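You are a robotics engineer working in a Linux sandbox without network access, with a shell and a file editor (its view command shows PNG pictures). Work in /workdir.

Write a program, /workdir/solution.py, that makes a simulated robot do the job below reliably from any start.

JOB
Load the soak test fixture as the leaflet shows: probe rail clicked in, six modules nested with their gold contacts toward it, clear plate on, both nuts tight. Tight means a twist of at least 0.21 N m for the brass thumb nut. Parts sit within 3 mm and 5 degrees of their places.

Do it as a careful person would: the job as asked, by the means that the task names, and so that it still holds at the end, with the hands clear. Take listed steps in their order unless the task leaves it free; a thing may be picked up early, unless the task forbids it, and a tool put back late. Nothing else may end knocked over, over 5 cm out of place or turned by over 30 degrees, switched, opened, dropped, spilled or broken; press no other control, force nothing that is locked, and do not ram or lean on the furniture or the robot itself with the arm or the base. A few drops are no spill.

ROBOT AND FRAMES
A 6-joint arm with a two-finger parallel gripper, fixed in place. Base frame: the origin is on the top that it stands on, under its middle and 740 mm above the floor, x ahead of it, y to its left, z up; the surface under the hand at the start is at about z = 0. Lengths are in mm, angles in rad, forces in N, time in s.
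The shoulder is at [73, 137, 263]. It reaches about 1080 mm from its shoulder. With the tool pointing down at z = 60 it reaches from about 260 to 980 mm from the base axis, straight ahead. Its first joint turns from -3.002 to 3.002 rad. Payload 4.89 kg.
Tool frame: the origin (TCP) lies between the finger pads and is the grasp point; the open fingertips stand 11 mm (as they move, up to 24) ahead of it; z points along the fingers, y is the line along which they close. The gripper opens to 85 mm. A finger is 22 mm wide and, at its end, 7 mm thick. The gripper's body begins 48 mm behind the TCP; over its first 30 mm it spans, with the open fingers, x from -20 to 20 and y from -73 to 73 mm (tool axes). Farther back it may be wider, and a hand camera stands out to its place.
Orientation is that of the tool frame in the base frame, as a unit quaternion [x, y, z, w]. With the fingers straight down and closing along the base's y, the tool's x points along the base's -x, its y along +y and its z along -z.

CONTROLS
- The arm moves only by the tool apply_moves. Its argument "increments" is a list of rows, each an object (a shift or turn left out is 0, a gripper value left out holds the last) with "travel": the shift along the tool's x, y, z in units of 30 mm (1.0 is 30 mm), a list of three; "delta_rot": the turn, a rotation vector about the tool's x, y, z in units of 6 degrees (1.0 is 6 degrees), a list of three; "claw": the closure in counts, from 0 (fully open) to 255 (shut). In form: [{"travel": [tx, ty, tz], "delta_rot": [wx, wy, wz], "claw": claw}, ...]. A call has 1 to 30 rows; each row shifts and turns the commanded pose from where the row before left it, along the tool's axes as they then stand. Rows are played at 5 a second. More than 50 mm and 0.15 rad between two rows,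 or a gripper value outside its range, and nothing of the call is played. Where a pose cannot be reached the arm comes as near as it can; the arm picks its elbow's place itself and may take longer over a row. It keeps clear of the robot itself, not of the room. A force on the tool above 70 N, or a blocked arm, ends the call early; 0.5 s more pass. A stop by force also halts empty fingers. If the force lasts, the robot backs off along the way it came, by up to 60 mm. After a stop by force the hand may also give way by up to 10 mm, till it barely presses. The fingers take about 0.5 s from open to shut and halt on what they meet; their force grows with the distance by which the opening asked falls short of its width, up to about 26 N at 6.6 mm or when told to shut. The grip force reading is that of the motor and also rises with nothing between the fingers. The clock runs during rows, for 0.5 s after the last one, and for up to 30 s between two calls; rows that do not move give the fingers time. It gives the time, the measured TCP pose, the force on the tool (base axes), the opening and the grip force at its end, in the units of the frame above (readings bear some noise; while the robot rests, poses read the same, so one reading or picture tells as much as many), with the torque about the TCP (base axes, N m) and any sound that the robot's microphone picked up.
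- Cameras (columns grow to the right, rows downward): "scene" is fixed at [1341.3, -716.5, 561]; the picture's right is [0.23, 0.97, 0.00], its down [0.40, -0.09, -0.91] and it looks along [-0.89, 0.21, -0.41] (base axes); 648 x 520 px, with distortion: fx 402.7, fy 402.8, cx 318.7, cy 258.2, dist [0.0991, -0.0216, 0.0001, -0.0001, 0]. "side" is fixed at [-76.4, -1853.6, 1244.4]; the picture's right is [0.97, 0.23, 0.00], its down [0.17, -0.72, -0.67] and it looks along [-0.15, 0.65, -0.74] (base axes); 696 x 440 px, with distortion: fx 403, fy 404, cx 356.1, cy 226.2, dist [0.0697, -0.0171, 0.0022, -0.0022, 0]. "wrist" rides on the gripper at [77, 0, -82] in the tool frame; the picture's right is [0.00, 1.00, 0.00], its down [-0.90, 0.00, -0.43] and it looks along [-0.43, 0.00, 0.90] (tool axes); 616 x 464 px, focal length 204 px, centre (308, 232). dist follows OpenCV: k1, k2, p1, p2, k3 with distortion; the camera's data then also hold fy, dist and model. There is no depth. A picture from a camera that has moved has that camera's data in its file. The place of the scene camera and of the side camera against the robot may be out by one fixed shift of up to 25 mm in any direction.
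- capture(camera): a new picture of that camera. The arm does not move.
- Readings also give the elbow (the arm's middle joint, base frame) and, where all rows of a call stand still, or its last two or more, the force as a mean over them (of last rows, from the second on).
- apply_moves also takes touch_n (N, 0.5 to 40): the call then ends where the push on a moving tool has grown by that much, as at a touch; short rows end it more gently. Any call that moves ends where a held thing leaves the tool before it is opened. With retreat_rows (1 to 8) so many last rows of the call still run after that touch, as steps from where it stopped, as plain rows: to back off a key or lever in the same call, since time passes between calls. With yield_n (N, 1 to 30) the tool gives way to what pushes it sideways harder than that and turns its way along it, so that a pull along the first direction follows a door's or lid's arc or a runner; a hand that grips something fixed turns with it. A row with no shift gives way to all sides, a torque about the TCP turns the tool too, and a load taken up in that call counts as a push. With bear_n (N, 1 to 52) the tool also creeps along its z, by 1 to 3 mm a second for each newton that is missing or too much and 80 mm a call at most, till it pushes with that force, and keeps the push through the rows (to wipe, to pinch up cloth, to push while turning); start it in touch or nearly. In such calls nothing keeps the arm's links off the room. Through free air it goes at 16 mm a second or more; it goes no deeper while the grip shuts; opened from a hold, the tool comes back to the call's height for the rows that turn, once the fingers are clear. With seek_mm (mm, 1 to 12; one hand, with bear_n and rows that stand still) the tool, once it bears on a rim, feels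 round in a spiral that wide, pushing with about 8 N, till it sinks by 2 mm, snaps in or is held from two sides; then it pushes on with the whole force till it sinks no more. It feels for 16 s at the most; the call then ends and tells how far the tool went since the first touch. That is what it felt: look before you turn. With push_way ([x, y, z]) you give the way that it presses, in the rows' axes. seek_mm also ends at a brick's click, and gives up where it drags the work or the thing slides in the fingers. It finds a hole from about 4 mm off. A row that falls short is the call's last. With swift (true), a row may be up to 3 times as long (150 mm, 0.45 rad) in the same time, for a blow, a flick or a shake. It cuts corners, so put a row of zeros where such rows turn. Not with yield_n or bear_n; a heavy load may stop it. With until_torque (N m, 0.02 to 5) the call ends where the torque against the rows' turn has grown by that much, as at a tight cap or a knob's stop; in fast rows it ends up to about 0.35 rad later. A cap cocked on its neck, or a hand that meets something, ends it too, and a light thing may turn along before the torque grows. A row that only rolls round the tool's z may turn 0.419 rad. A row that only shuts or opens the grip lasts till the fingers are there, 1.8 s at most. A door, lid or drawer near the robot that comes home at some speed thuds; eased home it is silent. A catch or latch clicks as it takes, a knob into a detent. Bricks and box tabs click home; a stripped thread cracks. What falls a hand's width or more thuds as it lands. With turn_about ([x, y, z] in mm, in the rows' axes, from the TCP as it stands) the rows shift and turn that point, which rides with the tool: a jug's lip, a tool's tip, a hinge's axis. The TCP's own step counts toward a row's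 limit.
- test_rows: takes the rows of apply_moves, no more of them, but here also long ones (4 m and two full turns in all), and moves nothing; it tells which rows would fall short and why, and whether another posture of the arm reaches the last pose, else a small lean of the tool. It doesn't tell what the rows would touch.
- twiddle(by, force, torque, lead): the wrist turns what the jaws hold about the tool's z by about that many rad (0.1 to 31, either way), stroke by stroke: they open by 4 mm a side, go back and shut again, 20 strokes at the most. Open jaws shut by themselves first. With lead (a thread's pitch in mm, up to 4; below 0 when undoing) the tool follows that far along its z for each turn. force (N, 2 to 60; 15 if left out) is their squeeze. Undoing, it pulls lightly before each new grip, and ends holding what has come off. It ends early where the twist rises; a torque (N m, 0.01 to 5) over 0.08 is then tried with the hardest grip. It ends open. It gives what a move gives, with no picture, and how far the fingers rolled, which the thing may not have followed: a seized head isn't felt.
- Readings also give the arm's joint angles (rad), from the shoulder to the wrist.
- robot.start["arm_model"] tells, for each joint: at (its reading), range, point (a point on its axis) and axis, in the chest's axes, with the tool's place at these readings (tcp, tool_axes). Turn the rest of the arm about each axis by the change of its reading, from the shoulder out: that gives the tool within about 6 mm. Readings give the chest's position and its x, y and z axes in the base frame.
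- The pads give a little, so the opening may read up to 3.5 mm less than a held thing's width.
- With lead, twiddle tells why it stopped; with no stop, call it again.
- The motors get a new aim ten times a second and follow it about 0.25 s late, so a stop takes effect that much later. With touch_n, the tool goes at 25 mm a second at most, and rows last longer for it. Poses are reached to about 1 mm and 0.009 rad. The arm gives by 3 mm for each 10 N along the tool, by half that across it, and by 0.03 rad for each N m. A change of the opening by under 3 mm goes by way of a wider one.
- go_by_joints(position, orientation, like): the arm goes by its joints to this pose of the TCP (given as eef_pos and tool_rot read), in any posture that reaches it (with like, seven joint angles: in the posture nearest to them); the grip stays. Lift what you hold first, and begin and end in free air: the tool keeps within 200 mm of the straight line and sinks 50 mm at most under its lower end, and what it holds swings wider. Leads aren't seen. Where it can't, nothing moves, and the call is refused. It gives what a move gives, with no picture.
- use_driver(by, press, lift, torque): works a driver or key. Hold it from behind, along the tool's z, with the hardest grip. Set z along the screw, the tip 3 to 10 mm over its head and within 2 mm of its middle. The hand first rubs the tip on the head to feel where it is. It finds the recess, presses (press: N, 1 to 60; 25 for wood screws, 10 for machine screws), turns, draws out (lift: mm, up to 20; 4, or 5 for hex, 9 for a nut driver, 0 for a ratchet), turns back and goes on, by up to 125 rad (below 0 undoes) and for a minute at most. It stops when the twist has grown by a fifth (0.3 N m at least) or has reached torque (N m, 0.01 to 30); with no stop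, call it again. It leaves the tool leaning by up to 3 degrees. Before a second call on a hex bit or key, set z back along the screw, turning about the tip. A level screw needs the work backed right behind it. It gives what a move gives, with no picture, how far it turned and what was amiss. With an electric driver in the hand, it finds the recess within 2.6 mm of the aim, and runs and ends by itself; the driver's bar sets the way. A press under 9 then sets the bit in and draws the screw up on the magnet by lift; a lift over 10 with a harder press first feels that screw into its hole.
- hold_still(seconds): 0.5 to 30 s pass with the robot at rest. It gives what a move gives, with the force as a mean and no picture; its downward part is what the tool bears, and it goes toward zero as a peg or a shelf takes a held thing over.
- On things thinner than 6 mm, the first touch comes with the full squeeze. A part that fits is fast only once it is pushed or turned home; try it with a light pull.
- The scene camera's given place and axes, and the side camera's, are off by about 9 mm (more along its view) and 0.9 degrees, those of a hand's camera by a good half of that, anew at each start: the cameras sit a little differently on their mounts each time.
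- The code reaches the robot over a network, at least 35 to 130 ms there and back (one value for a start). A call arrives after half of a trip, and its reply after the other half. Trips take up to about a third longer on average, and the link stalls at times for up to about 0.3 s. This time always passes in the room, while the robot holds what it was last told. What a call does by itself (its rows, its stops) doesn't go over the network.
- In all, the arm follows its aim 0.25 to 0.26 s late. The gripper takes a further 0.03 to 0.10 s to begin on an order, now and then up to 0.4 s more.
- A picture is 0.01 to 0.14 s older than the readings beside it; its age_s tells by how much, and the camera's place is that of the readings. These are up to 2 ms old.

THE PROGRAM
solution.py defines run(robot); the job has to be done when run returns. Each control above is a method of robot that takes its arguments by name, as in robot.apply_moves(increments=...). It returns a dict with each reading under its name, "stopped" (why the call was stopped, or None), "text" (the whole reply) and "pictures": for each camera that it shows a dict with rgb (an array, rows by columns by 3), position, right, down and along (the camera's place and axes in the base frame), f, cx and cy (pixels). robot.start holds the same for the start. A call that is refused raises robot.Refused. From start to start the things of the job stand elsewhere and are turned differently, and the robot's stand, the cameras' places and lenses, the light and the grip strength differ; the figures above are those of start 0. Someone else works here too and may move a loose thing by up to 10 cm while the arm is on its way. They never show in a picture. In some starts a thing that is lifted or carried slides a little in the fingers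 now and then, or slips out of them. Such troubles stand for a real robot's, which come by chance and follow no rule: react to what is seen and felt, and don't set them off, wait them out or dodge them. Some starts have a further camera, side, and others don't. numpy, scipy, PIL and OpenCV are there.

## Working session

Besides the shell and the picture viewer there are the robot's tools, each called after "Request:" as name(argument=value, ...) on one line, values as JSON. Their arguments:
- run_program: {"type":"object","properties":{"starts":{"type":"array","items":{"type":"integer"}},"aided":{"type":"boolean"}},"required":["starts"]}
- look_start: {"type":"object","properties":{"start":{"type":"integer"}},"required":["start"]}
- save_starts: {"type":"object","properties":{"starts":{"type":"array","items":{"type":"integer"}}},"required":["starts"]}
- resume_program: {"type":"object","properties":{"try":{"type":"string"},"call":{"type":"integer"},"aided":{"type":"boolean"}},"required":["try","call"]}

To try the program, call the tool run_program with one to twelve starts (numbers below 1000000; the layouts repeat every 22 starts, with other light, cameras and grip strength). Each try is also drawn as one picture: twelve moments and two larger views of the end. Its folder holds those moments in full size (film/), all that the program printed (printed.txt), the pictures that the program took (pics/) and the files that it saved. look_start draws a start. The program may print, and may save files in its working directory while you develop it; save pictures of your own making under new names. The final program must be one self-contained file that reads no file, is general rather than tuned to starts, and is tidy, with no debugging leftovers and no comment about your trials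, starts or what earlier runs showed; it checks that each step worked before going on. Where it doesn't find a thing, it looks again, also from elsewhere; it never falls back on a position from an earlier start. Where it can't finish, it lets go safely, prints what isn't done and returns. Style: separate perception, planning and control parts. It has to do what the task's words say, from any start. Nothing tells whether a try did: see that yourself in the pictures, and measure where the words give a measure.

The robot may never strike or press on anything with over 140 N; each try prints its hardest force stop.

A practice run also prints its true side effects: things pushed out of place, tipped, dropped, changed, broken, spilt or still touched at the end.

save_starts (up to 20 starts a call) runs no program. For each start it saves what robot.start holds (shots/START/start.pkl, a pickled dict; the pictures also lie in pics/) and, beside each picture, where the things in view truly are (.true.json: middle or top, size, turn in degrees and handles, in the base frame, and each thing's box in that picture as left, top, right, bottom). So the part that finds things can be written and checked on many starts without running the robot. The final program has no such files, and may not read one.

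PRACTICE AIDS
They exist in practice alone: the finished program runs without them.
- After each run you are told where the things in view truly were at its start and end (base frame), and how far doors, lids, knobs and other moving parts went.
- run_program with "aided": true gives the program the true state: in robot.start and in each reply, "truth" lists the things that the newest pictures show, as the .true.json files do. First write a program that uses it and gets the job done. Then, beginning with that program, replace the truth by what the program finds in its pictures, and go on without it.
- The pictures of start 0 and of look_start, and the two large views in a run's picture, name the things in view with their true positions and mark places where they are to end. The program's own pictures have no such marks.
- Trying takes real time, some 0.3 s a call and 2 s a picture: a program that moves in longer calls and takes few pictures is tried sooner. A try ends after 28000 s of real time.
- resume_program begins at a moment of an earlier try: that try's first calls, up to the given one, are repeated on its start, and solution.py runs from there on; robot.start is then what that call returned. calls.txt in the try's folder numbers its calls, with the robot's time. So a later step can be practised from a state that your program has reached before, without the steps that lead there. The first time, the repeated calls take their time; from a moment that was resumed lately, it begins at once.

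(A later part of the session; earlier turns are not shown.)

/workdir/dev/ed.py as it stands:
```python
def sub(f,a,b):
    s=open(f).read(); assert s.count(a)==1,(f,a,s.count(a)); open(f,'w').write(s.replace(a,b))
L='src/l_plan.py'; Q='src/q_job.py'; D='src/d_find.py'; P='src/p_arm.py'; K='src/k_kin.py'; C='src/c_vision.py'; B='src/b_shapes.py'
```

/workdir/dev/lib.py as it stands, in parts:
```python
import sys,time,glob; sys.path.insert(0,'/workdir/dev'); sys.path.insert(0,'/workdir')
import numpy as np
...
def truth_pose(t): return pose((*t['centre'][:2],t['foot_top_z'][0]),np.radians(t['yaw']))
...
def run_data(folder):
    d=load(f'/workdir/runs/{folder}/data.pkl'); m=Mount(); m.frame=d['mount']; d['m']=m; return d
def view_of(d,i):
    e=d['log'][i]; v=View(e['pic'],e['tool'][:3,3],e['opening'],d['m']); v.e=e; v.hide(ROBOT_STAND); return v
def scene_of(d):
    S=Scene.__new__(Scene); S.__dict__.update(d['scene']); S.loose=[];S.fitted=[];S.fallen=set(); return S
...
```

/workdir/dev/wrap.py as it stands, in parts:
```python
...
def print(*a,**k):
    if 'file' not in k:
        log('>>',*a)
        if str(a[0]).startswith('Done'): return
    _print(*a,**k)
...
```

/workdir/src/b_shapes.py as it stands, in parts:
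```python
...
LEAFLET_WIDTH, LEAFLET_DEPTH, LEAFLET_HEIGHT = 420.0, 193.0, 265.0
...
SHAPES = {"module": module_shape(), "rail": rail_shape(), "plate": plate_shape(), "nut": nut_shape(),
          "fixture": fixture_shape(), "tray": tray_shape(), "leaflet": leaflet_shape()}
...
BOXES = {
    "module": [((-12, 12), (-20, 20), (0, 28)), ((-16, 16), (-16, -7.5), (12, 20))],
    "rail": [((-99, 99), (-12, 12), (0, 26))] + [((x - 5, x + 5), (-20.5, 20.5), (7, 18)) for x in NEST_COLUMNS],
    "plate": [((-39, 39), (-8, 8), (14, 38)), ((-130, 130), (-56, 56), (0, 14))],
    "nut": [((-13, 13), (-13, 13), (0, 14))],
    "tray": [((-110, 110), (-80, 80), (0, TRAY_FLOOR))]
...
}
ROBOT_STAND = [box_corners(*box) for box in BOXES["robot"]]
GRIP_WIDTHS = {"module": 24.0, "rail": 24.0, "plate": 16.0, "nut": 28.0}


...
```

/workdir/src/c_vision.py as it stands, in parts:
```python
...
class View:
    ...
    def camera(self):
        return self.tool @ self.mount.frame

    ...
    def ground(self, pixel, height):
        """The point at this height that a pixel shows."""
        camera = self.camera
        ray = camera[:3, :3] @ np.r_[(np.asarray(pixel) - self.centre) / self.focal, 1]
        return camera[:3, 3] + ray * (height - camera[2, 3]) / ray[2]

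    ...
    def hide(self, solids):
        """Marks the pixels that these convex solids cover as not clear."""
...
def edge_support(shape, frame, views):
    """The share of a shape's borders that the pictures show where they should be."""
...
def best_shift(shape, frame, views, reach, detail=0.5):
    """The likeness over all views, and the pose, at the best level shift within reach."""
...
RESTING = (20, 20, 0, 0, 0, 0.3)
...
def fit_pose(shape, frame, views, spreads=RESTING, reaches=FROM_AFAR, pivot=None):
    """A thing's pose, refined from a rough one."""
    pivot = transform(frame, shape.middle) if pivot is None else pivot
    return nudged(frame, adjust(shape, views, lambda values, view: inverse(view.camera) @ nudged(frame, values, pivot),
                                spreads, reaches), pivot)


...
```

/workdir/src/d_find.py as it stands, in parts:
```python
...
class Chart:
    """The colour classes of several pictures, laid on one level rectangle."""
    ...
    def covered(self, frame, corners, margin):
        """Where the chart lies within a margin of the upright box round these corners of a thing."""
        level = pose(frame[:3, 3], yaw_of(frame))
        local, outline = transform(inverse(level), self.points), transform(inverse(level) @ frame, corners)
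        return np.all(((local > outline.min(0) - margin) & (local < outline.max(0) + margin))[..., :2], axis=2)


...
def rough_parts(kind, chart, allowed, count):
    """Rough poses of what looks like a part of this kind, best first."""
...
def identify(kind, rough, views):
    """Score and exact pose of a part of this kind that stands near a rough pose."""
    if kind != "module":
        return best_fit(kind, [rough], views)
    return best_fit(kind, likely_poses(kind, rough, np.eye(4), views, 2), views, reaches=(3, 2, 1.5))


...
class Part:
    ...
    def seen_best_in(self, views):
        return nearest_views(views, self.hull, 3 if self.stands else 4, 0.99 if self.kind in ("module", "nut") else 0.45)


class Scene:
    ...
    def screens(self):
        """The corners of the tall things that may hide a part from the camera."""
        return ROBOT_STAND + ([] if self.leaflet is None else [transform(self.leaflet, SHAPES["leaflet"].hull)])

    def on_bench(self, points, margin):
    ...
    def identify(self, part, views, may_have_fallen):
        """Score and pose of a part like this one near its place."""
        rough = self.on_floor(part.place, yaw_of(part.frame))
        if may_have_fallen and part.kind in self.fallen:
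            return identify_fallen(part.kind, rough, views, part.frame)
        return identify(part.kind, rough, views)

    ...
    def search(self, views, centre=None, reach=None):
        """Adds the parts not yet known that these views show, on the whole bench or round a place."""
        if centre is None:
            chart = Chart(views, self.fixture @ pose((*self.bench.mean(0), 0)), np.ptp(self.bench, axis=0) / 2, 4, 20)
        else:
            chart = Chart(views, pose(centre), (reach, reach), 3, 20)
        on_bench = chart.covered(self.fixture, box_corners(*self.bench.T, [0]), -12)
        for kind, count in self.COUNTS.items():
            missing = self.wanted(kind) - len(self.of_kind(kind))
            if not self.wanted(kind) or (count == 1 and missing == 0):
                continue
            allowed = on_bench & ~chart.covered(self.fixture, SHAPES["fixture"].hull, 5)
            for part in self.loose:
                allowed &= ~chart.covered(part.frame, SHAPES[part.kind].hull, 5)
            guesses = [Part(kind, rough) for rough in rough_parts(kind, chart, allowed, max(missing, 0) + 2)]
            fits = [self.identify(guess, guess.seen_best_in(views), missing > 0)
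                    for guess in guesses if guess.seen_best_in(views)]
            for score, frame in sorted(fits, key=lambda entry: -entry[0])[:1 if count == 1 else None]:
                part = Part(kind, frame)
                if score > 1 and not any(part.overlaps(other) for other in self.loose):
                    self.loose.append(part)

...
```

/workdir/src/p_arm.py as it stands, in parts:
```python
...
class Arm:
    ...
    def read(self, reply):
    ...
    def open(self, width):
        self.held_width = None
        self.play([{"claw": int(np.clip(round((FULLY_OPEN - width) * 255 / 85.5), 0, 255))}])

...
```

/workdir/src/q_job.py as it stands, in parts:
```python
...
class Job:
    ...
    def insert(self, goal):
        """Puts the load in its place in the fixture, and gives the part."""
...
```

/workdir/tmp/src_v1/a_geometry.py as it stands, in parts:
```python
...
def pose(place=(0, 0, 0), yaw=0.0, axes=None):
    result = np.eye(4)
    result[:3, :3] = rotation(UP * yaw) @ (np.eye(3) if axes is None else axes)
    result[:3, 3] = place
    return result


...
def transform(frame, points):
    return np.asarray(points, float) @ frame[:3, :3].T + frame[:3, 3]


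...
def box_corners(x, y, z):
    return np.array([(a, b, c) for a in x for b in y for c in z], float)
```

View /workdir/tmp/m.png

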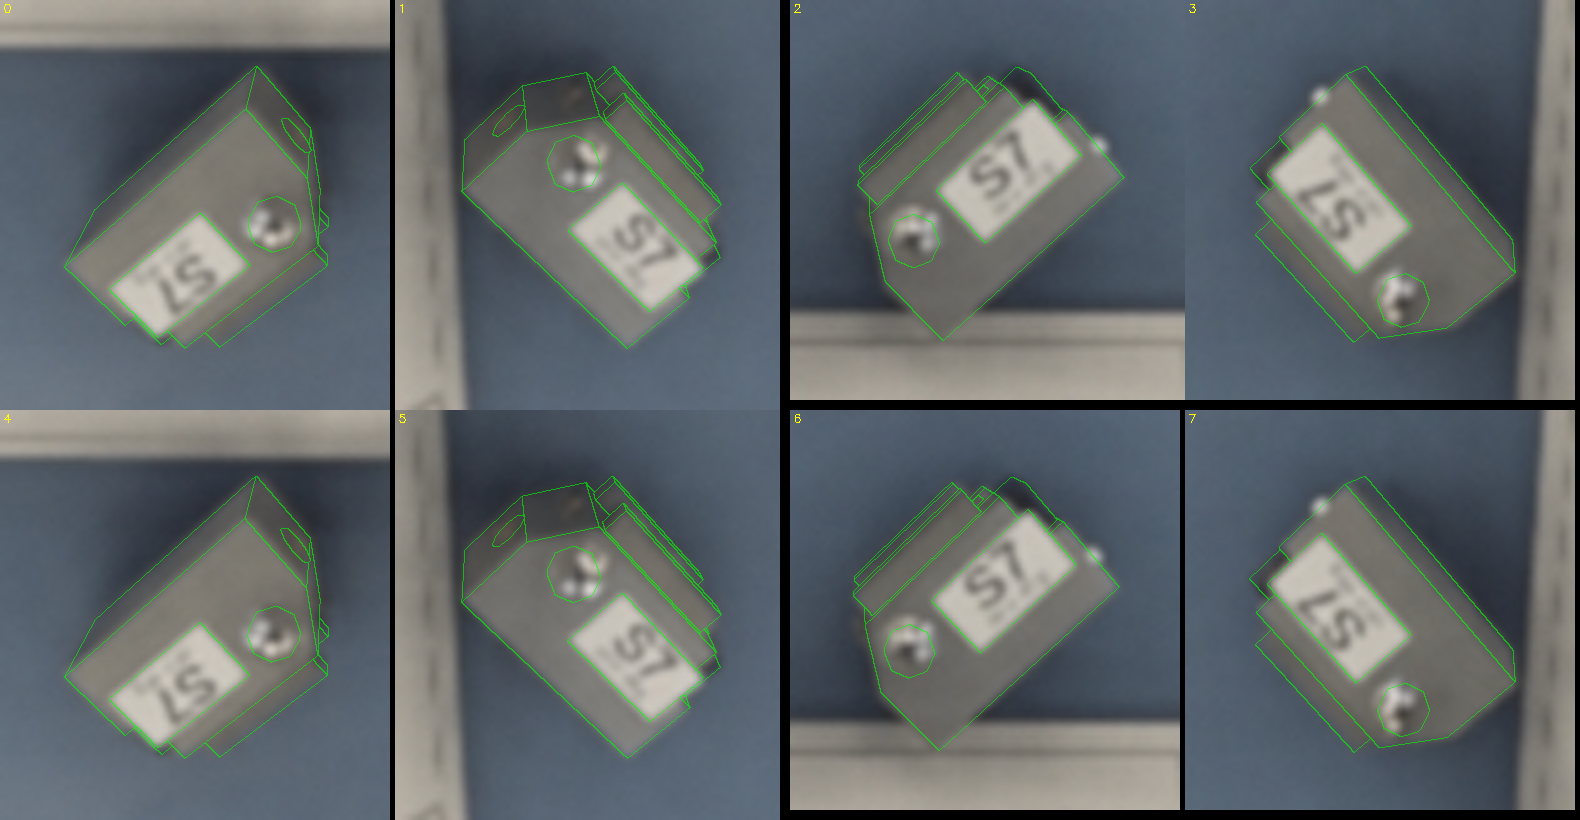

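```bash
cd /workdir; python - <<'E'
exec(open('dev/ed.py').read())
sub(D,'''        """The corners of the tall things that may hide a part from the camera."""
        return ROBOT_STAND + ([] if self.leaflet is None else [transform(self.leaflet, SHAPES["leaflet"].hull)])
''','''        """The corners of the tall things that may hide a part from the camera."""
        return ROBOT_STAND + ([] if self.leaflet is None else [transform(self.leaflet, LEAFLET_UPPER_PART)])
''')
sub(B,'''ROBOT_STAND = [box_corners(*box) for box in BOXES["robot"]]
''','''ROBOT_STAND = [box_corners(*box) for box in BOXES["robot"]]
LEAFLET_UPPER_PART = 0.82 * SHAPES["leaflet"].hull + 0.18 * (SHAPES["leaflet"].hull * [1, 0, 0] + [0, -LEAFLET_DEPTH, LEAFLET_HEIGHT])
''')
sub(D,'''        on_bench = chart.covered(self.fixture, box_corners(*self.bench.T, [0]), -12)
''','''        on_bench = chart.covered(self.fixture, box_corners(*self.bench.T, [0]), -12)
        if self.leaflet is not None:
            on_bench &= ~chart.covered(self.leaflet, SHAPES["leaflet"].hull, 0)
''')
E
cat > tmp/s2.py <<'E'
import sys; sys.path.insert(0,'/workdir/dev')
from lib import *
from multiprocessing import Pool
import pickle
sh=SHAPES['module']
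def job(name):
    d=run_data(name); S=scene_of(d); out=[]
    ids=[i for i,e in enumerate(d['log']) if e['tag']==['inspect']]
    pairs=[(i,i+1) for i in ids if i+1 in ids and i-1 not in ids][:7]
    for p in pairs:
        V=[view_of(d,i) for i in p]
        for v in V: v.hide(S.screens())
        T=[t for t in V[0].e['truth']+V[1].e['truth'] if 'module' in t['name'] and t['centre'][2]<20]
        cen=np.mean([v.ground(v.centre-[0,40],0) for v in V],axis=0)
        def both(f,near): return best_shift(sh,f,near,1)[0],edge_support(sh,f,near)
        done=[]
        for t in T:
            part=Part('module',truth_pose(t)); near=part.seen_best_in(V)
            if not near or t['tilt']>3 or t['centre'] in done or min(np.linalg.norm(v.camera[:3,3]-t['centre']) for v in near)>240: continue
            done.append(t['centre'])
            f=fit_pose(sh,part.frame,near,RESTING,(3,2,1.5)); g=fit_pose(sh,best_shift(sh,part.frame@pose(yaw=np.pi),near,5)[1],near,RESTING,(3,2,1.5))
            out.append(('true',name,len(near),*both(f,near),*both(g,near)))
        chart=Chart(V,pose(cen),(200,200),3,20); allowed=chart.covered(S.fixture,box_corners(*S.bench.T,[0]),-12)&~chart.covered(S.fixture,SHAPES['fixture'].hull,5)&~chart.covered(S.leaflet,SHAPES['leaflet'].hull,0)
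        for t in T: allowed&=np.linalg.norm(chart.points[...,:2]-t['centre'][:2],axis=2)>35
        for r in rough_parts('module',chart,allowed,2):
            near=Part('module',r).seen_best_in(V)
            if near: f=identify('module',r,near)[1]; out.append(('false',name,len(near),*both(f,near),0,0))
    return out
with Pool(2) as p: R=sum(p.map(job,[f.split('/')[-1] for f in sorted(glob.glob('/workdir/runs/030*'))+sorted(glob.glob('/workdir/runs/027*'))]),[])
pickle.dump(R,open('/workdir/tmp/s2.pkl','wb'))
A=np.array([r[3:] for r in R if r[0]=='true']); F=np.array([r[3:5] for r in R if r[0]=='false'])
print(len(A),len(F)); q=[0,1,3,10,50]
print('true like',np.percentile(A[:,0],q),'sup',np.percentile(A[:,1],q)); print('false like',np.percentile(F[:,0],[50,90,97,100]),'sup',np.percentile(F[:,1],[50,90,97,100]))
for w in (0,.3,.5,.7,1):
    t=(1-w)*A[:,0]+w*A[:,1]; fl=(1-w)*A[:,2]+w*A[:,3]; f=(1-w)*F[:,0]+w*F[:,1]
    print(w,'true',np.percentile(t,q),'false',np.percentile(f,[90,97,100]),'margin to flipped',np.percentile(t-fl,q),'flipped',np.percentile(fl,[50,90,100]))
E
OMP_NUM_THREADS=1 timeout 570 python tmp/s2.py
```

```text
183 226
true like [0.46 0.62 0.65 0.71 0.82] sup [0.45 0.54 0.57 0.61 0.7 ]
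false like [0.37 0.5  0.53 0.73] sup [0.13 0.22 0.28 0.68]
0 true [0.46 0.62 0.65 0.71 0.82] false [0.5  0.53 0.73] margin to flipped [0.11 0.17 0.19 0.23 0.34] flipped [0.48 0.54 0.59]
0.3 true [0.45 0.64 0.66 0.71 0.78] false [0.41 0.44 0.71] margin to flipped [0.15 0.19 0.2  0.24 0.33] flipped [0.45 0.49 0.56]
0.5 true [0.45 0.62 0.67 0.69 0.76] false [0.35 0.38 0.7 ] margin to flipped [0.17 0.19 0.21 0.24 0.33] flipped [0.43 0.48 0.56]
0.7 true [0.45 0.6  0.64 0.67 0.73] false [0.29 0.34 0.69] margin to flipped [0.17 0.19 0.21 0.24 0.32] flipped [0.41 0.48 0.56]
1 true [0.45 0.54 0.57 0.61 0.7 ] false [0.22 0.28 0.68] margin to flipped [0.12 0.18 0.2  0.24 0.31] flipped [0.38 0.47 0.57]
```

```bash
cd /workdir; ls; wc -l src/*.py; cat dev/build.sh; cat dev/ed.py
```

```text
dev
log.txt
mont.py
pics
runs
shots
solution.py
src
start0
tmp
  102 src/a_geometry.py
  198 src/b_shapes.py
  319 src/c_vision.py
  345 src/d_find.py
   89 src/k_kin.py
  309 src/l_plan.py
  125 src/p_arm.py
  342 src/q_job.py
 1829 total
cd /workdir; cat src/*.py > solution.py; [ "$1" = dev ] && cat dev/wrap.py >> solution.py; [ -n "$2" ] && cat dev/$2.py >> solution.py; python -m pyflakes solution.py 2>/dev/null | grep -v "redefinition of unused '_'"; python -c "import solution" ; wc -l solution.py
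def sub(f,a,b):
    s=open(f).read(); assert s.count(a)==1,(f,a,s.count(a)); open(f,'w').write(s.replace(a,b))
L='src/l_plan.py'; Q='src/q_job.py'; D='src/d_find.py'; P='src/p_arm.py'; K='src/k_kin.py'; C='src/c_vision.py'; B='src/b_shapes.py'
```

```bash
cd /workdir; cat src/a_geometry.py src/b_shapes.py
```

```text
"""Loads the soak test fixture: probe rail, six modules, clear plate and two thumb nuts.

Everything is found with the hand camera. The file has four parts: geometry, perception,
planning and control."""

import contextlib
import itertools
import math

import cv2
import numpy as np
from scipy import fft, ndimage
from scipy.spatial import ConvexHull

# =====================================================================================
# Geometry (mm and rad; poses are 4 x 4 matrices)
# =====================================================================================

UP = np.array([0.0, 0.0, 1.0])
FINGERS_DOWN = np.diag([-1.0, 1.0, -1.0])


def rotation(vector):
    """The matrix of a rotation vector."""
    x, y, z = (float(value) for value in vector)
    angle = max(math.hypot(x, y, z), 1e-12)
    x, y, z, c, s = x / angle, y / angle, z / angle, math.cos(angle), math.sin(angle)
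    t = 1 - c
    return np.array([[c + x * x * t, x * y * t - z * s, x * z * t + y * s],
                     [x * y * t + z * s, c + y * y * t, y * z * t - x * s],
                     [x * z * t - y * s, y * z * t + x * s, c + z * z * t]])


def rotation_vector(matrix):
    axis = np.array([matrix[2, 1] - matrix[1, 2], matrix[0, 2] - matrix[2, 0], matrix[1, 0] - matrix[0, 1]]) / 2
    sine, cosine = math.hypot(*axis), (matrix[0, 0] + matrix[1, 1] + matrix[2, 2] - 1) / 2
    if cosine < -0.99:
        return cv2.Rodrigues(np.ascontiguousarray(matrix[:3, :3]))[0].ravel()
    return axis * math.atan2(sine, cosine) / max(sine, 1e-12)


def quaternion_matrix(quaternion):
    axis, w = np.array(quaternion[:3], float), quaternion[3]
    size = np.linalg.norm(axis)
    return rotation(axis * 2 * np.arctan2(size, w) / max(size, 1e-12))


def nearest_rotation(matrix):
    u, _, v = np.linalg.svd(np.asarray(matrix, float))
    return u @ v


def pose(place=(0, 0, 0), yaw=0.0, axes=None):
    result = np.eye(4)
    result[:3, :3] = rotation(UP * yaw) @ (np.eye(3) if axes is None else axes)
    result[:3, 3] = place
    return result


def tool_pose(place, yaw, pitch=0.0, roll=0.0):
    """Fingers down, then pitched about the line along which they close and rolled across it."""
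    return pose(place, yaw, rotation([roll, 0, 0]) @ rotation([0, pitch, 0]) @ FINGERS_DOWN)


def shifted(frame, offset):
    result = frame.copy()
    result[:3, 3] += offset
    return result


def transform(frame, points):
    return np.asarray(points, float) @ frame[:3, :3].T + frame[:3, 3]


def inverse(frame):
    return pose(-frame[:3, :3].T @ frame[:3, 3], axes=frame[:3, :3].T)


def yaw_of(frame):
    """The turn about the vertical that is left when the frame's tilt is taken out."""
    return np.arctan2(frame[1, 0] - frame[0, 1], frame[0, 0] + frame[1, 1])


def tilt_of(frame):
    return np.arccos(np.clip(frame[2, 2], -1, 1))


def wrap(angle, period=2 * np.pi):
    return (angle + period / 2) % period - period / 2


def heading(angle):
    return np.array([np.cos(angle), np.sin(angle), 0.0])


def flat_distance(a, b):
    return float(np.hypot(a[0] - b[0], a[1] - b[1]))


def box_corners(x, y, z):
    return np.array([(a, b, c) for a in x for b in y for c in z], float)


# =====================================================================================
# The things of the job, as solids with their foot at z = 0
# =====================================================================================

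TONES = {"steel": 0.42, "fin": 0.5, "label": 0.95, "print": 0.62, "black": 0.1, "screw": 0.7, "gold": 0.55,
         "white": 0.9, "hole": 0.15, "red": 0.3, "glass": 0.5, "rim": 0.8, "foam": 0.4, "deck": 0.2, "clutter": 0.4,
         "tray": 0.5, "background": 0.45}


class Shape:
    """Flat faces, grouped into patches that each show one colour in a picture."""

    def __init__(self):
        self.faces, self.normals, self.patch_of, self.patches = [], [], [], [("background", 0)]

    def face(self, corners, normal, patch):
        if patch not in self.patches:
            self.patches.append(patch)
        self.faces.append(np.array(corners, float))
        self.normals.append(np.array(normal, float))
        self.patch_of.append(self.patches.index(patch))

    def prism(self, material, profile, axis, low, high, shaded=True):
        """A counter-clockwise convex profile, drawn out along one axis."""
        def lift(points, height):
            return np.roll(np.c_[np.reshape(points, (-1, 2)), np.full(len(points), height)], axis + 1, axis=1)

        def add(corners, normal):
            self.face(corners, normal, (material, tuple(np.round(normal, 1)) if shaded else 0))

        profile = np.array(profile, float)
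        add(lift(profile, high), np.eye(3)[axis])
        if high > low:
            add(lift(profile, low), -np.eye(3)[axis])
            for a, b in zip(profile, np.roll(profile, -1, axis=0)):
                outward = lift([[b[1] - a[1], a[0] - b[0]]], 0)[0] / np.linalg.norm(b - a)
                add(np.r_[lift([a, b], low), lift([b, a], high)], outward)

    def box(self, material, x, y, z, shaded=True):
        (x0, x1), (y0, y1) = sorted(x), sorted(y)
        self.prism(material, [(x0, y0), (x1, y0), (x1, y1), (x0, y1)], 2, *z, shaded)

    def cylinder(self, material, centre, radius, axis, low, high, sides=12):
        angles = np.arange(sides) * 2 * np.pi / sides
        radius *= np.sqrt(2 * np.pi / sides / np.sin(2 * np.pi / sides))
        self.prism(material, np.c_[np.cos(angles), np.sin(angles)] * radius + centre, axis, low, high, False)

    def finish(self, spacing):
        """Closes the shape, and marks points at this spacing along the edges of its faces."""
        self.corners = np.concatenate(self.faces)
        self.starts = np.cumsum([0] + [len(face) for face in self.faces])
        self.normals, self.patch_of = np.array(self.normals), np.array(self.patch_of)
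        self.hull = self.corners[ConvexHull(self.corners).vertices]
        self.middle = (self.corners.min(0) + self.corners.max(0)) / 2
        self.materials = np.array([material for material, _ in self.patches])
        self.tones = np.array([TONES[material] for material in self.materials], np.float32)
        marks = []
        for number, face in enumerate(self.faces):
            for a, b in zip(face, np.roll(face, -1, axis=0)):
                count = max(1, round(np.linalg.norm(b - a) / spacing))
                marks += [np.r_[a + (b - a) * (k + 0.5) / count, (b - a) / np.linalg.norm(b - a), face.mean(0), number]
                          for k in range(count)]
        marks = np.array(marks)
        self.marks, self.tangents, self.inward = marks[:, :3], marks[:, 3:6], marks[:, 6:9]
        self.face_of = marks[:, 9].astype(int)
        return self


def module_shape():
    """The gold contacts are at -y, the top label and the black connector at +y."""
    shape = Shape()
    shape.prism("steel", [(-19.8, 0), (15, 0), (15, 23.6), (-14, 23.6), (-19.8, 14)], 0, -12.3, 12.3)
    shape.box("steel", (-12.3, 12.3), (15, 19.8), (0, 14))
    shape.box("black", (-8.3, 8.3), (15, 19.6), (14, 21.8), False)
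    shape.box("label", (-5.6, 5.6), (6.4, 14.9), (23.8, 23.8), False)
    shape.box("print", (-4, 4), (8.1, 13.2), (23.9, 23.9), False)
    shape.box("print", (-5.8, 5.8), (19.8, 20), (3.6, 12.4), False)
    shape.cylinder("gold", (10.6, 0), 3.3, 1, -20.2, -19.8, 8)
    for side in (-1, 1):
        shape.box("fin", (6 * side, 10 * side), (-12.3, 11.4), (23.6, 28))
        shape.box("print", (12.3 * side, 12.5 * side), (-3.6, 17), (7.5, 19.2), False)
        shape.cylinder("screw", (-11.6, 16), 3.8, 0, *sorted((12.3 * side, 15.3 * side)), 8)
    return shape.finish(1.5)


def rail_shape():
    shape = Shape()
    shape.box("white", (-99, 99), (-12, 12), (0, 26))
    for side in (-1, 1):
        shape.cylinder("hole", (88 * side, 0), 3.3, 2, 26.1, 26.1)
    for x in NEST_COLUMNS:
        shape.cylinder("clutter", (12, x), 6, 1, -20, 20, 6)
    return shape.finish(3)


def plate_shape():
    shape = Shape()
    shape.box("glass", (-130, 130), (-56, 56), (6, 6), False)
    shape.box("red", (-39, 39), (-8, 8), (14, 38))
    for side in (-1, 1):
        shape.box("rim", (-130.4, 130.4), (54.8 * side, 56.4 * side), (6, 14), False)
        shape.box("rim", (128.8 * side, 130.4 * side), (-56.4, 56.4), (6, 14), False)
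        shape.cylinder("hole", (POST_X * side, 0), 4.7, 2, 6.1, 14)
        for x in NEST_COLUMNS:
            shape.cylinder("foam", (x, NEST_Y * side), 11, 2, 6.1, 6.1, 16)
    return shape.finish(4)


def nut_shape():
    shape = Shape()
    shape.cylinder("screw", (0, 0), 14, 2, 0, 13.9, 20)
    shape.cylinder("gold", (0, 0), 14, 2, 14, 14, 20)
    shape.cylinder("hole", (0, 0), 4.5, 2, 14.1, 14.1)
    return shape.finish(1.5)


def fixture_shape():
    """The name label is on the +y side."""
    shape = Shape()
    shape.box("deck", (-140, 140), (-78, 78), (0, DECK_Z))
    shape.box("clutter", (-52, 52), (78, 78.2), (1, 13), False)
    for k in range(6):
        shape.box("gold", (8 * k - 22, 8 * k - 18), (-4, 4), (14.3, 14.3), False)
    for side in (-1, 1):
        shape.box("clutter", (-80, 80), (17 * side, 70 * side), (DECK_Z, 25), False)
        shape.cylinder("clutter", (88 * side, 0), 4, 2, DECK_Z, 28, 6)
        shape.cylinder("clutter", (POST_X * side, 0), 9, 2, DECK_Z, STUD_TOP, 6)
        for y in (-66, 66):
            shape.cylinder("screw", (128 * side, y), 5, 2, DECK_Z, 17.8)
    return shape.finish(4)


def tray_shape():
    shape = Shape()
    shape.box("tray", (-110, 110), (-80, 80), (0, 9), False)
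    return shape.finish(6)


def leaflet_shape():
    """The printed face rises from its foot at y = 0 toward -y."""
    shape = Shape()
    shape.prism("white", [(-LEAFLET_DEPTH, 0), (0, 0), (-LEAFLET_DEPTH, LEAFLET_HEIGHT)], 0,
                -LEAFLET_WIDTH / 2, LEAFLET_WIDTH / 2)
    return shape.finish(8)


NEST_COLUMNS, NEST_Y, NEST_FLOOR = (-60.0, 0.0, 60.0), 42.5, 16.0
DECK_Z, POST_X, POST_SHOULDER, STUD_TOP = 14.0, 116.0, 50.0, 68.0
LEAFLET_WIDTH, LEAFLET_DEPTH, LEAFLET_HEIGHT = 420.0, 193.0, 265.0
TRAY_FLOOR, BENCH_SIZE = 4.0, np.array([1200.0, 800.0])
FINGER_HALF_WIDTH, PAD_CENTRE = 11.0, np.array([0.0, 0.0, 17.0])
SHAPES = {"module": module_shape(), "rail": rail_shape(), "plate": plate_shape(), "nut": nut_shape(),
          "fixture": fixture_shape(), "tray": tray_shape(), "leaflet": leaflet_shape()}


# The same things as a few boxes each, for keeping clear of them. The fingers take a part by its first box.
BOXES = {
    "module": [((-12, 12), (-20, 20), (0, 28)), ((-16, 16), (-16, -7.5), (12, 20))],
    "rail": [((-99, 99), (-12, 12), (0, 26))] + [((x - 5, x + 5), (-20.5, 20.5), (7, 18)) for x in NEST_COLUMNS],
    "plate": [((-39, 39), (-8, 8), (14, 38)), ((-130, 130), (-56, 56), (0, 14))],
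    "nut": [((-13, 13), (-13, 13), (0, 14))],
    "tray": [((-110, 110), (-80, 80), (0, TRAY_FLOOR))]
            + [((-112, 112), (74 * side, 82 * side), (0, 10)) for side in (-1, 1)]
            + [((104 * side, 112 * side), (-82, 82), (0, 10)) for side in (-1, 1)],
    "fixture": [((-140, 140), (-78, 78), (0, DECK_Z + 1)), ((-92, 92), (-4, 4), (DECK_Z, 27))]
               + [((-80, 80), (20 * side, 70 * side), (DECK_Z, 24.5)) for side in (-1, 1)]
               + [((107 * side, 125 * side), (-9, 9), (DECK_Z, POST_SHOULDER)) for side in (-1, 1)]
               + [((112 * side, 120 * side), (-4, 4), (POST_SHOULDER, STUD_TOP)) for side in (-1, 1)],
    "robot": [((-117, 152), (-214, 137), (60, 102)), ((-20, 140), (-80, 80), (100, 330)),
              ((-125, -65), (-198, -138), (100, 1000))],
}
ROBOT_STAND = [box_corners(*box) for box in BOXES["robot"]]
LEAFLET_UPPER_PART = 0.82 * SHAPES["leaflet"].hull + 0.18 * (SHAPES["leaflet"].hull * [1, 0, 0] + [0, -LEAFLET_DEPTH, LEAFLET_HEIGHT])
GRIP_WIDTHS = {"module": 24.0, "rail": 24.0, "plate": 16.0, "nut": 28.0}


def body_points(kind):
    """Points all through the boxes of a part."""
    return np.concatenate([box_corners(*(np.linspace(low, high, int((high - low) / 12) + 2) for low, high in box))
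                           for box in BOXES[kind]])


def lying(kind, underside):
    """A part's pose, with its middle over the origin, where this direction of its own points down."""
    underside = np.array(underside) / np.linalg.norm(underside)
    axis = np.cross(underside, -UP) + [1e-9, 0, 0]
    frame = pose(axes=rotation(axis / np.linalg.norm(axis) * np.arccos(-underside[2])))
    middle, hull = transform(frame, SHAPES[kind].middle), transform(frame, SHAPES[kind].hull)
    return shifted(frame, -np.r_[middle[:2], hull[:, 2].min()])


# The ways in which a part that has fallen over can come to rest.
TOPPLED = {kind: [lying(kind, underside) for underside in undersides] for kind, undersides in {
    "module": [(0, 1, 0), (0, -1, 0), (0, -0.86, 0.51), (0, 0, 1)]
              + [(side, *slope) for side in (-1, 1) for slope in ((0.15, 0), (0, -0.23))],
    "rail": [(0, side, slope) for side in (-1, 1) for slope in (-0.8, 0, 0.6)],
    "nut": [(1, 0, 0)], "plate": []}.items()}
```

```bash
cd /workdir; cat src/c_vision.py
```

```text
# =====================================================================================
# Perception: pictures, and fitting a shape to them
# =====================================================================================

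CAMERA_ON_TOOL = pose((77, 0, -82), axes=nearest_rotation(np.transpose([[0, 1, 0], [-0.903, 0, -0.43], [-0.43, 0, 0.903]])))


def fingertip_reach(opening):
    """How far the fingertips stand ahead of the TCP."""
    return float(np.interp(opening, [16, 28, 44, 60, 85], [24.2, 23.7, 22.0, 18.9, 10.9]))


def smooth(image, sigma):
    return cv2.GaussianBlur(image, (0, 0), sigma, borderType=cv2.BORDER_REPLICATE) if sigma > 0 else image


def ramp(value, low, high):
    return np.clip((value - low) / (high - low), 0, 1).astype(np.float32)


class Mount:
    """Where the hand camera truly sits on the tool."""

    def __init__(self):
        self.frame = CAMERA_ON_TOOL


class View:
    """One picture of the hand camera, with the tool's pose and the colour classes of its pixels."""

    def __init__(self, picture, place, opening, mount):
        rgb = np.asarray(picture["rgb"])
        self.focal, self.centre = picture["f"], np.array([picture["cx"], picture["cy"]]) - 0.5
        axes = nearest_rotation(np.transpose([picture["right"], picture["down"], picture["along"]]))
        self.tool = pose(place, axes=axes @ CAMERA_ON_TOOL[:3, :3].T)
        self.mount = mount
        self.rgb = rgb.astype(np.float32)
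        self.size = np.array(rgb.shape[1::-1])
        self.clear = 1 - self.hand_mask(opening)
        self.grey = self.rgb.mean(axis=2)
        red, green, blue = np.moveaxis(smooth(self.rgb, 0.7), 2, 0)
        hand = np.s_[-15:, self.size[0] // 4:-self.size[0] // 4]
        tints = [(a - b) / ((red + green + blue) / 3 + 60) for a, b in ((blue, red), (red, green), (green, blue))]
        cool, rosy, warm = [tint - np.median(tint[hand]) for tint in tints]
        blueness = cool / np.clip(np.percentile(cool[self.clear > 0], 85), 0.11, 0.25)
        self.maps = {"bench": ramp(blueness, 0.25, 0.6), "gold": ramp(warm, 0.12, 0.22), "red": ramp(rosy, 0.3, 0.45),
                     "tray": ramp(rosy, 0.08, 0.17) * ramp(-warm, -0.06, 0.0) * ramp(-rosy, -0.45, -0.3)}
        self.maps["plain"] = 1 - np.clip(sum(self.maps.values()), 0, 1)
        blue_parts = self.grey[self.maps["bench"] > 0.9]
        level = np.median(blue_parts if blue_parts.size > 500 else self.grey)
        self.maps["white"] = self.maps["plain"] * ramp(self.grey / level, 1.05, 1.35)
        self.maps["solid"] = 1 - np.clip(self.maps["bench"] + self.maps["tray"], 0, 1)

    @property
    def camera(self):
        return self.tool @ self.mount.frame

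    def pixels(self, in_camera):
        return in_camera[..., :2] / np.maximum(in_camera[..., 2:], 1.0) * self.focal + self.centre

    def project(self, points):
        return self.pixels(transform(inverse(self.camera), points))

    def ground(self, pixel, height):
        """The point at this height that a pixel shows."""
        camera = self.camera
        ray = camera[:3, :3] @ np.r_[(np.asarray(pixel) - self.centre) / self.focal, 1]
        return camera[:3, 3] + ray * (height - camera[2, 3]) / ray[2]

    def hand_mask(self, opening):
        mask = np.zeros(self.size[::-1], np.uint8)
        inner, tip = opening / 2 - 0.5, fingertip_reach(opening) + 1
        solids = [box_corners((-8, 20), (-40, 40), (-51, -70))]
        for side in (-1, 1):
            finger = box_corners((-12, 12), (side * inner, side * (inner + 11)), (tip, -60))
            solids.append(np.r_[finger, box_corners([20], [side * 73], (-45, -70))])
        for solid in solids:
            outline = self.pixels(transform(inverse(self.mount.frame), solid))
            cv2.fillConvexPoly(mask, cv2.convexHull(np.round(outline).astype(np.int32)), 1)
        return mask.astype(np.float32)

    def hide(self, solids):
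        """Marks the pixels that these convex solids cover as not clear."""
        mask = np.zeros(self.size[::-1], np.uint8)
        for solid in solids:
            points = transform(inverse(self.camera), solid)
            front, back = points[points[:, 2] >= 10], points[points[:, 2] < 10]
            cuts = [a + (b - a) * (a[2] - 10) / (a[2] - b[2]) for a in front for b in back]
            if len(front):
                outline = np.round(self.pixels(np.vstack([front] + cuts))).astype(np.int32)
                cv2.fillConvexPoly(mask, cv2.convexHull(outline), 1)
        self.clear = self.clear * (1 - cv2.dilate(mask, np.ones((9, 9), np.uint8)))

    def sample(self, image, points):
        """The image's values at a grid of points in the room; 0 outside the picture."""
        at = self.project(points).astype(np.float32)
        return cv2.remap(image, at[..., 0], at[..., 1], cv2.INTER_LINEAR)

    def shows(self, points):
        """The share of these points that lie in the clear part of the picture."""
        ahead = transform(inverse(self.camera), points)[:, 2] > 20
        return float(np.mean(self.sample(self.clear, points[None])[0] * ahead))

    def window(self, shape, relative, margin):
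        """The part of the picture that holds a shape, as (corner, size), or None."""
        points = transform(relative, shape.hull)
        if points[:, 2].min() < 15:
            return None
        outline = self.pixels(points)
        low = np.maximum(np.floor(outline.min(0) - margin), 0).astype(int)
        high = np.minimum(np.ceil(outline.max(0) + margin), self.size).astype(int)
        return (low, high - low) if (high - low).min() > 2 * margin else None

    def render(self, shape, relative, window, scale):
        """Patch numbers and inverse depths of a shape that stands at `relative` in the camera's frame."""
        corner, size = window
        points = transform(relative, shape.corners)
        normals = shape.normals @ relative[:3, :3].T
        offsets = np.sum(normals * points[shape.starts[:-1]], axis=1)
        outline = (self.pixels(points) - corner + 0.5) * scale - 0.5
        rays = [(((np.arange(size[i] * scale) + 0.5) / scale - 0.5 + corner[i] - self.centre[i]) / self.focal)
                .astype(np.float32) for i in (0, 1)]
        patches = np.zeros(size[::-1] * scale, np.uint8)
        nearness = np.zeros(size[::-1] * scale, np.float32)
        for i in np.flatnonzero(offsets < -1):
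            polygon = outline[shape.starts[i]:shape.starts[i + 1]]
            x0, y0 = np.maximum(polygon.min(0), 0).astype(int)
            x1, y1 = np.minimum(polygon.max(0) + 1, size * scale).astype(int)
            if x1 <= x0 or y1 <= y0:
                continue
            xs, ys = np.arange(x0, x1, dtype=np.float32), np.arange(y0, y1, dtype=np.float32)[:, None]
            edges = (np.roll(polygon, -1, axis=0) - polygon).astype(np.float32)
            sense = np.sign(np.sum(polygon[:, 0] * edges[:, 1] - polygon[:, 1] * edges[:, 0]))
            a, b, c = (normals[i] / offsets[i]).astype(np.float32)
            near = a * rays[0][x0:x1] + (b * rays[1][y0:y1, None] + c)
            shown = near > nearness[y0:y1, x0:x1]
            for (px, py), (ex, ey) in zip(polygon.tolist(), (edges * sense).tolist()):
                shown &= ex * (ys - py) >= ey * (xs - px)
            patches[y0:y1, x0:x1][shown] = shape.patch_of[i]
            np.copyto(nearness[y0:y1, x0:x1], near, where=shown)
        return patches, nearness


def crop(image, window):
    (x, y), (width, height) = window
    return image[y:y + height, x:x + width]


def shrink(image, window):
    return cv2.resize(image, tuple(int(n) for n in window[1]), interpolation=cv2.INTER_AREA)


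def find_edges(shape, relative, view, reach):
    """Where the picture shows the borders of a shape's materials, looked for within `reach` pixels.

    Gives the shape's points, the pixels found, the borders' normals in the picture and weights."""
    window, scale = view.window(shape, relative, 4), 2
    if window is None:
        return np.zeros((0, 3)), np.zeros((0, 2)), np.zeros((0, 2)), np.zeros(0)
    patches, nearness = view.render(shape, relative, window, scale)
    points = transform(relative, shape.marks)
    at = view.pixels(points)
    along = view.pixels(points + shape.tangents @ relative[:3, :3].T) - at
    along /= np.linalg.norm(along, axis=1, keepdims=True) + 1e-9
    across = along[:, ::-1] * [1, -1]
    across *= np.sign(np.sum(across * (at - view.pixels(transform(relative, shape.inward))), axis=1))[:, None]

    def beside(image, offset):
        spot = np.floor((at + across * offset - window[0] + 0.5) * scale).astype(int)
        x, y = np.clip(spot, 0, window[1] * scale - 1).T
        return image[y, x]

    own, other = shape.patch_of[shape.face_of], beside(patches, 0.8)
    facing = np.sum((shape.normals @ relative[:3, :3].T)[shape.face_of] * points, axis=1) < 0
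    usable = facing & (beside(patches, -0.6) == own) & (beside(patches, -1.8) == own) & (beside(patches, 1.8) == other)
    usable &= (shape.materials[own] != shape.materials[other]) & (beside(nearness, 0.8) * (points[:, 2] - 1.5) < 1)
    usable &= (shape.materials[own] != "clutter") & (shape.materials[other] != "clutter")
    usable &= np.all((at > 3) & (at < view.size - 4), axis=1)
    for offset in (-reach - 1.5, reach + 1.5):
        x, y = np.clip(at + offset * across, 0, view.size - 1).astype(int).T
        usable &= view.clear[y, x] > 0
    if not usable.any():
        return np.zeros((0, 3)), np.zeros((0, 2)), np.zeros((0, 2)), np.zeros(0)
    at, along, across = at[usable], along[usable], across[usable]
    contrast = (shape.tones[other] - shape.tones[own])[usable, None]

    offsets = np.arange(-reach - 1.5, reach + 1.51, 0.25)
    line = (at[:, None] + offsets[:, None] * across[:, None]).astype(np.float32)
    profile = sum(cv2.remap(view.rgb, line + (k * along[:, None]).astype(np.float32), None, cv2.INTER_CUBIC)
                  for k in (-0.8, 0, 0.8)) / 3
    change, offsets = profile[:, 6:] - profile[:, :-6], offsets[3:-3]
    strength = np.linalg.norm(change, axis=2) * ((np.abs(contrast) < 0.18) | (change.sum(axis=2) * contrast > 0))
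    peaks = strength * (strength >= ndimage.maximum_filter1d(strength, 5, axis=1)) * (np.abs(offsets) <= reach)
    best = np.argmax(np.sqrt(peaks) * np.exp(-0.5 * (offsets / reach) ** 2), axis=1)
    height = peaks[np.arange(len(best)), best]
    crest = np.maximum(strength - 0.7 * height[:, None], 0) * (np.abs(offsets - offsets[best, None]) <= 1.0)
    found = at + across * ((crest @ offsets) / (crest.sum(axis=1) + 1e-9))[:, None]
    return shape.marks[usable], found, across, ramp(height, 6, 25)


def edge_support(shape, frame, views):
    """The share of a shape's borders that the pictures show where they should be."""
    hits = []
    for view in views:
        marks, found, across, trust = find_edges(shape, inverse(view.camera) @ frame, view, 3)
        hits += list(trust * (np.abs(np.sum((view.project(transform(frame, marks)) - found) * across, axis=1)) < 0.9))
    return sum(hits) / (len(hits) + 10)


def slide(images, kernel):
    """The sum under a kernel at every place where it lies wholly on the images."""
    size = [fft.next_fast_len(n, True) for n in images.shape[-2:]]
    sums = fft.irfft2(fft.rfft2(images, size) * np.conj(fft.rfft2(kernel.astype(np.float32), size)), size)
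    return sums[..., :images.shape[-2] - kernel.shape[0] + 1, :images.shape[-1] - kernel.shape[1] + 1]


def correlate(image, template, weight, floor):
    """Weighted normalised correlation at every shift; contrast below `floor` counts for little."""
    weight = weight / (weight.sum() + 1e-6)
    template = template - np.sum(weight * template)
    image = image - image.mean()
    (mean, square), product = slide(np.stack([image, image * image]), weight), slide(image, weight * template)
    return product / np.sqrt((np.maximum(square - mean ** 2, 0) + floor ** 2) * np.sum(weight * template ** 2) + 1e-9)


def likeness(shape, frame, view, shifts, detail):
    """How much a picture looks like the shape, for a grid of shifts in the room; None if it isn't in view.

    `detail` is the weight of the pattern on the shape against that of its outline."""
    relative, middle = inverse(view.camera) @ frame, transform(frame, shape.middle)
    window = view.window(shape, relative, 4)
    if window is None or window[0].min() == 0 or np.any(window[0] + window[1] == view.size):
        return None
    if crop(view.clear, window).mean() < 0.9:
        return None
    patches, _ = view.render(shape, relative, window, 2)
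    cover, tones = (smooth(shrink(image, window), 0.7) for image in ((patches > 0).astype(np.float32), shape.tones[patches]))
    moves = view.project(middle + shifts) - view.project(middle)
    slack = int(np.abs(moves).max()) + 1
    size, centre = tuple(int(n) for n in window[1] + 2 * slack), tuple(float(n) for n in window[0] + (window[1] - 1) / 2)
    pattern = correlate(cv2.getRectSubPix(view.grey, size, centre), tones, ramp(cover, 0.6, 1), 4)
    outline = correlate(cv2.getRectSubPix(view.maps["solid"], size, centre), cover, np.ones_like(cover), 0.1)
    both = (detail * pattern + (1 - detail) * outline).astype(np.float32)
    return cv2.remap(both, (moves + slack).astype(np.float32), None, cv2.INTER_LINEAR)


def best_shift(shape, frame, views, reach, detail=0.5):
    """The likeness over all views, and the pose, at the best level shift within reach."""
    steps = np.arange(-reach, reach + 0.5)
    shifts = np.dstack([*np.meshgrid(steps, steps), np.zeros((len(steps),) * 2)])
    maps = [image for image in (likeness(shape, frame, view, shifts, detail) for view in views) if image is not None]
    if not maps:
        return 0.0, frame
    mean = np.mean(maps, axis=0)
    spot = np.unravel_index(np.argmax(mean), mean.shape)
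    return float(mean[spot]), shifted(frame, shifts[spot])


def adjust(shape, views, relative_pose, spreads, reaches):
    """The values, about zero and with these spreads, for which relative_pose(values, view) fits all views."""
    spreads = np.asarray(spreads, float)
    free = np.flatnonzero(spreads)

    def values_of(scaled):
        values = np.zeros(len(spreads))
        values[free] = scaled * spreads[free]
        return values

    def misses(scaled):
        return np.concatenate([np.sum((view.pixels(transform(relative_pose(values_of(scaled), view), marks)) - found)
                                      * across, axis=1) for view, (marks, found, across, _) in zip(views, edges)])

    scaled = np.zeros(len(free))
    for reach in reaches:
        edges = [find_edges(shape, relative_pose(values_of(scaled), view), view, reach) for view in views]
        trust = np.concatenate([edge[3] for edge in edges])
        miss = misses(scaled)
        slopes = np.array([misses(scaled + step) - miss for step in np.eye(len(free)) * 1e-4]).T / 1e-4
        step = np.zeros(len(free))
        for tolerance in reach * np.array([1, 0.7, 0.5, 0.35, 0.3, 0.25, 0.25, 0.25]):
            weight = trust / (tolerance ** 2 + (miss + slopes @ step) ** 2) / 8
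            step = -np.linalg.solve(slopes.T * weight @ slopes + np.eye(len(free)), slopes.T @ (weight * miss) + scaled)
        scaled = scaled + step
    return values_of(scaled)


def nudged(frame, values, pivot):
    """The frame shifted by values[:3] and turned by values[3:] about a pivot."""
    turn = rotation(values[3:6])
    return pose(pivot - turn @ pivot + values[:3], axes=turn) @ frame


RESTING = (20, 20, 0, 0, 0, 0.3)
ANYHOW = (20, 20, 8, 0.3, 0.3, 0.3)
FROM_AFAR = (6, 4, 2.5, 1.5, 1.5)
FROM_NEAR = (2.5, 1.5, 1.5)


def fit_pose(shape, frame, views, spreads=RESTING, reaches=FROM_AFAR, pivot=None):
    """A thing's pose, refined from a rough one."""
    pivot = transform(frame, shape.middle) if pivot is None else pivot
    return nudged(frame, adjust(shape, views, lambda values, view: inverse(view.camera) @ nudged(frame, values, pivot),
                                spreads, reaches), pivot)


def calibrate(fixture, views, mount, reaches):
    """Refines the camera's mount in place and gives the fixture's pose, from views all round it."""
    def mounted(values):
        return CAMERA_ON_TOOL @ nudged(error, values[6:], np.zeros(3))

    def relative_pose(values, view):
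        return inverse(view.tool @ mounted(values)) @ nudged(fixture, values, fixture[:3, 3])

    error = inverse(CAMERA_ON_TOOL) @ mount.frame
    values = adjust(SHAPES["fixture"], views, relative_pose, RESTING + (5, 5, 8, 0.02, 0.02, 0.02), reaches)
    mount.frame = mounted(values)
    return nudged(fixture, values, fixture[:3, 3])
```

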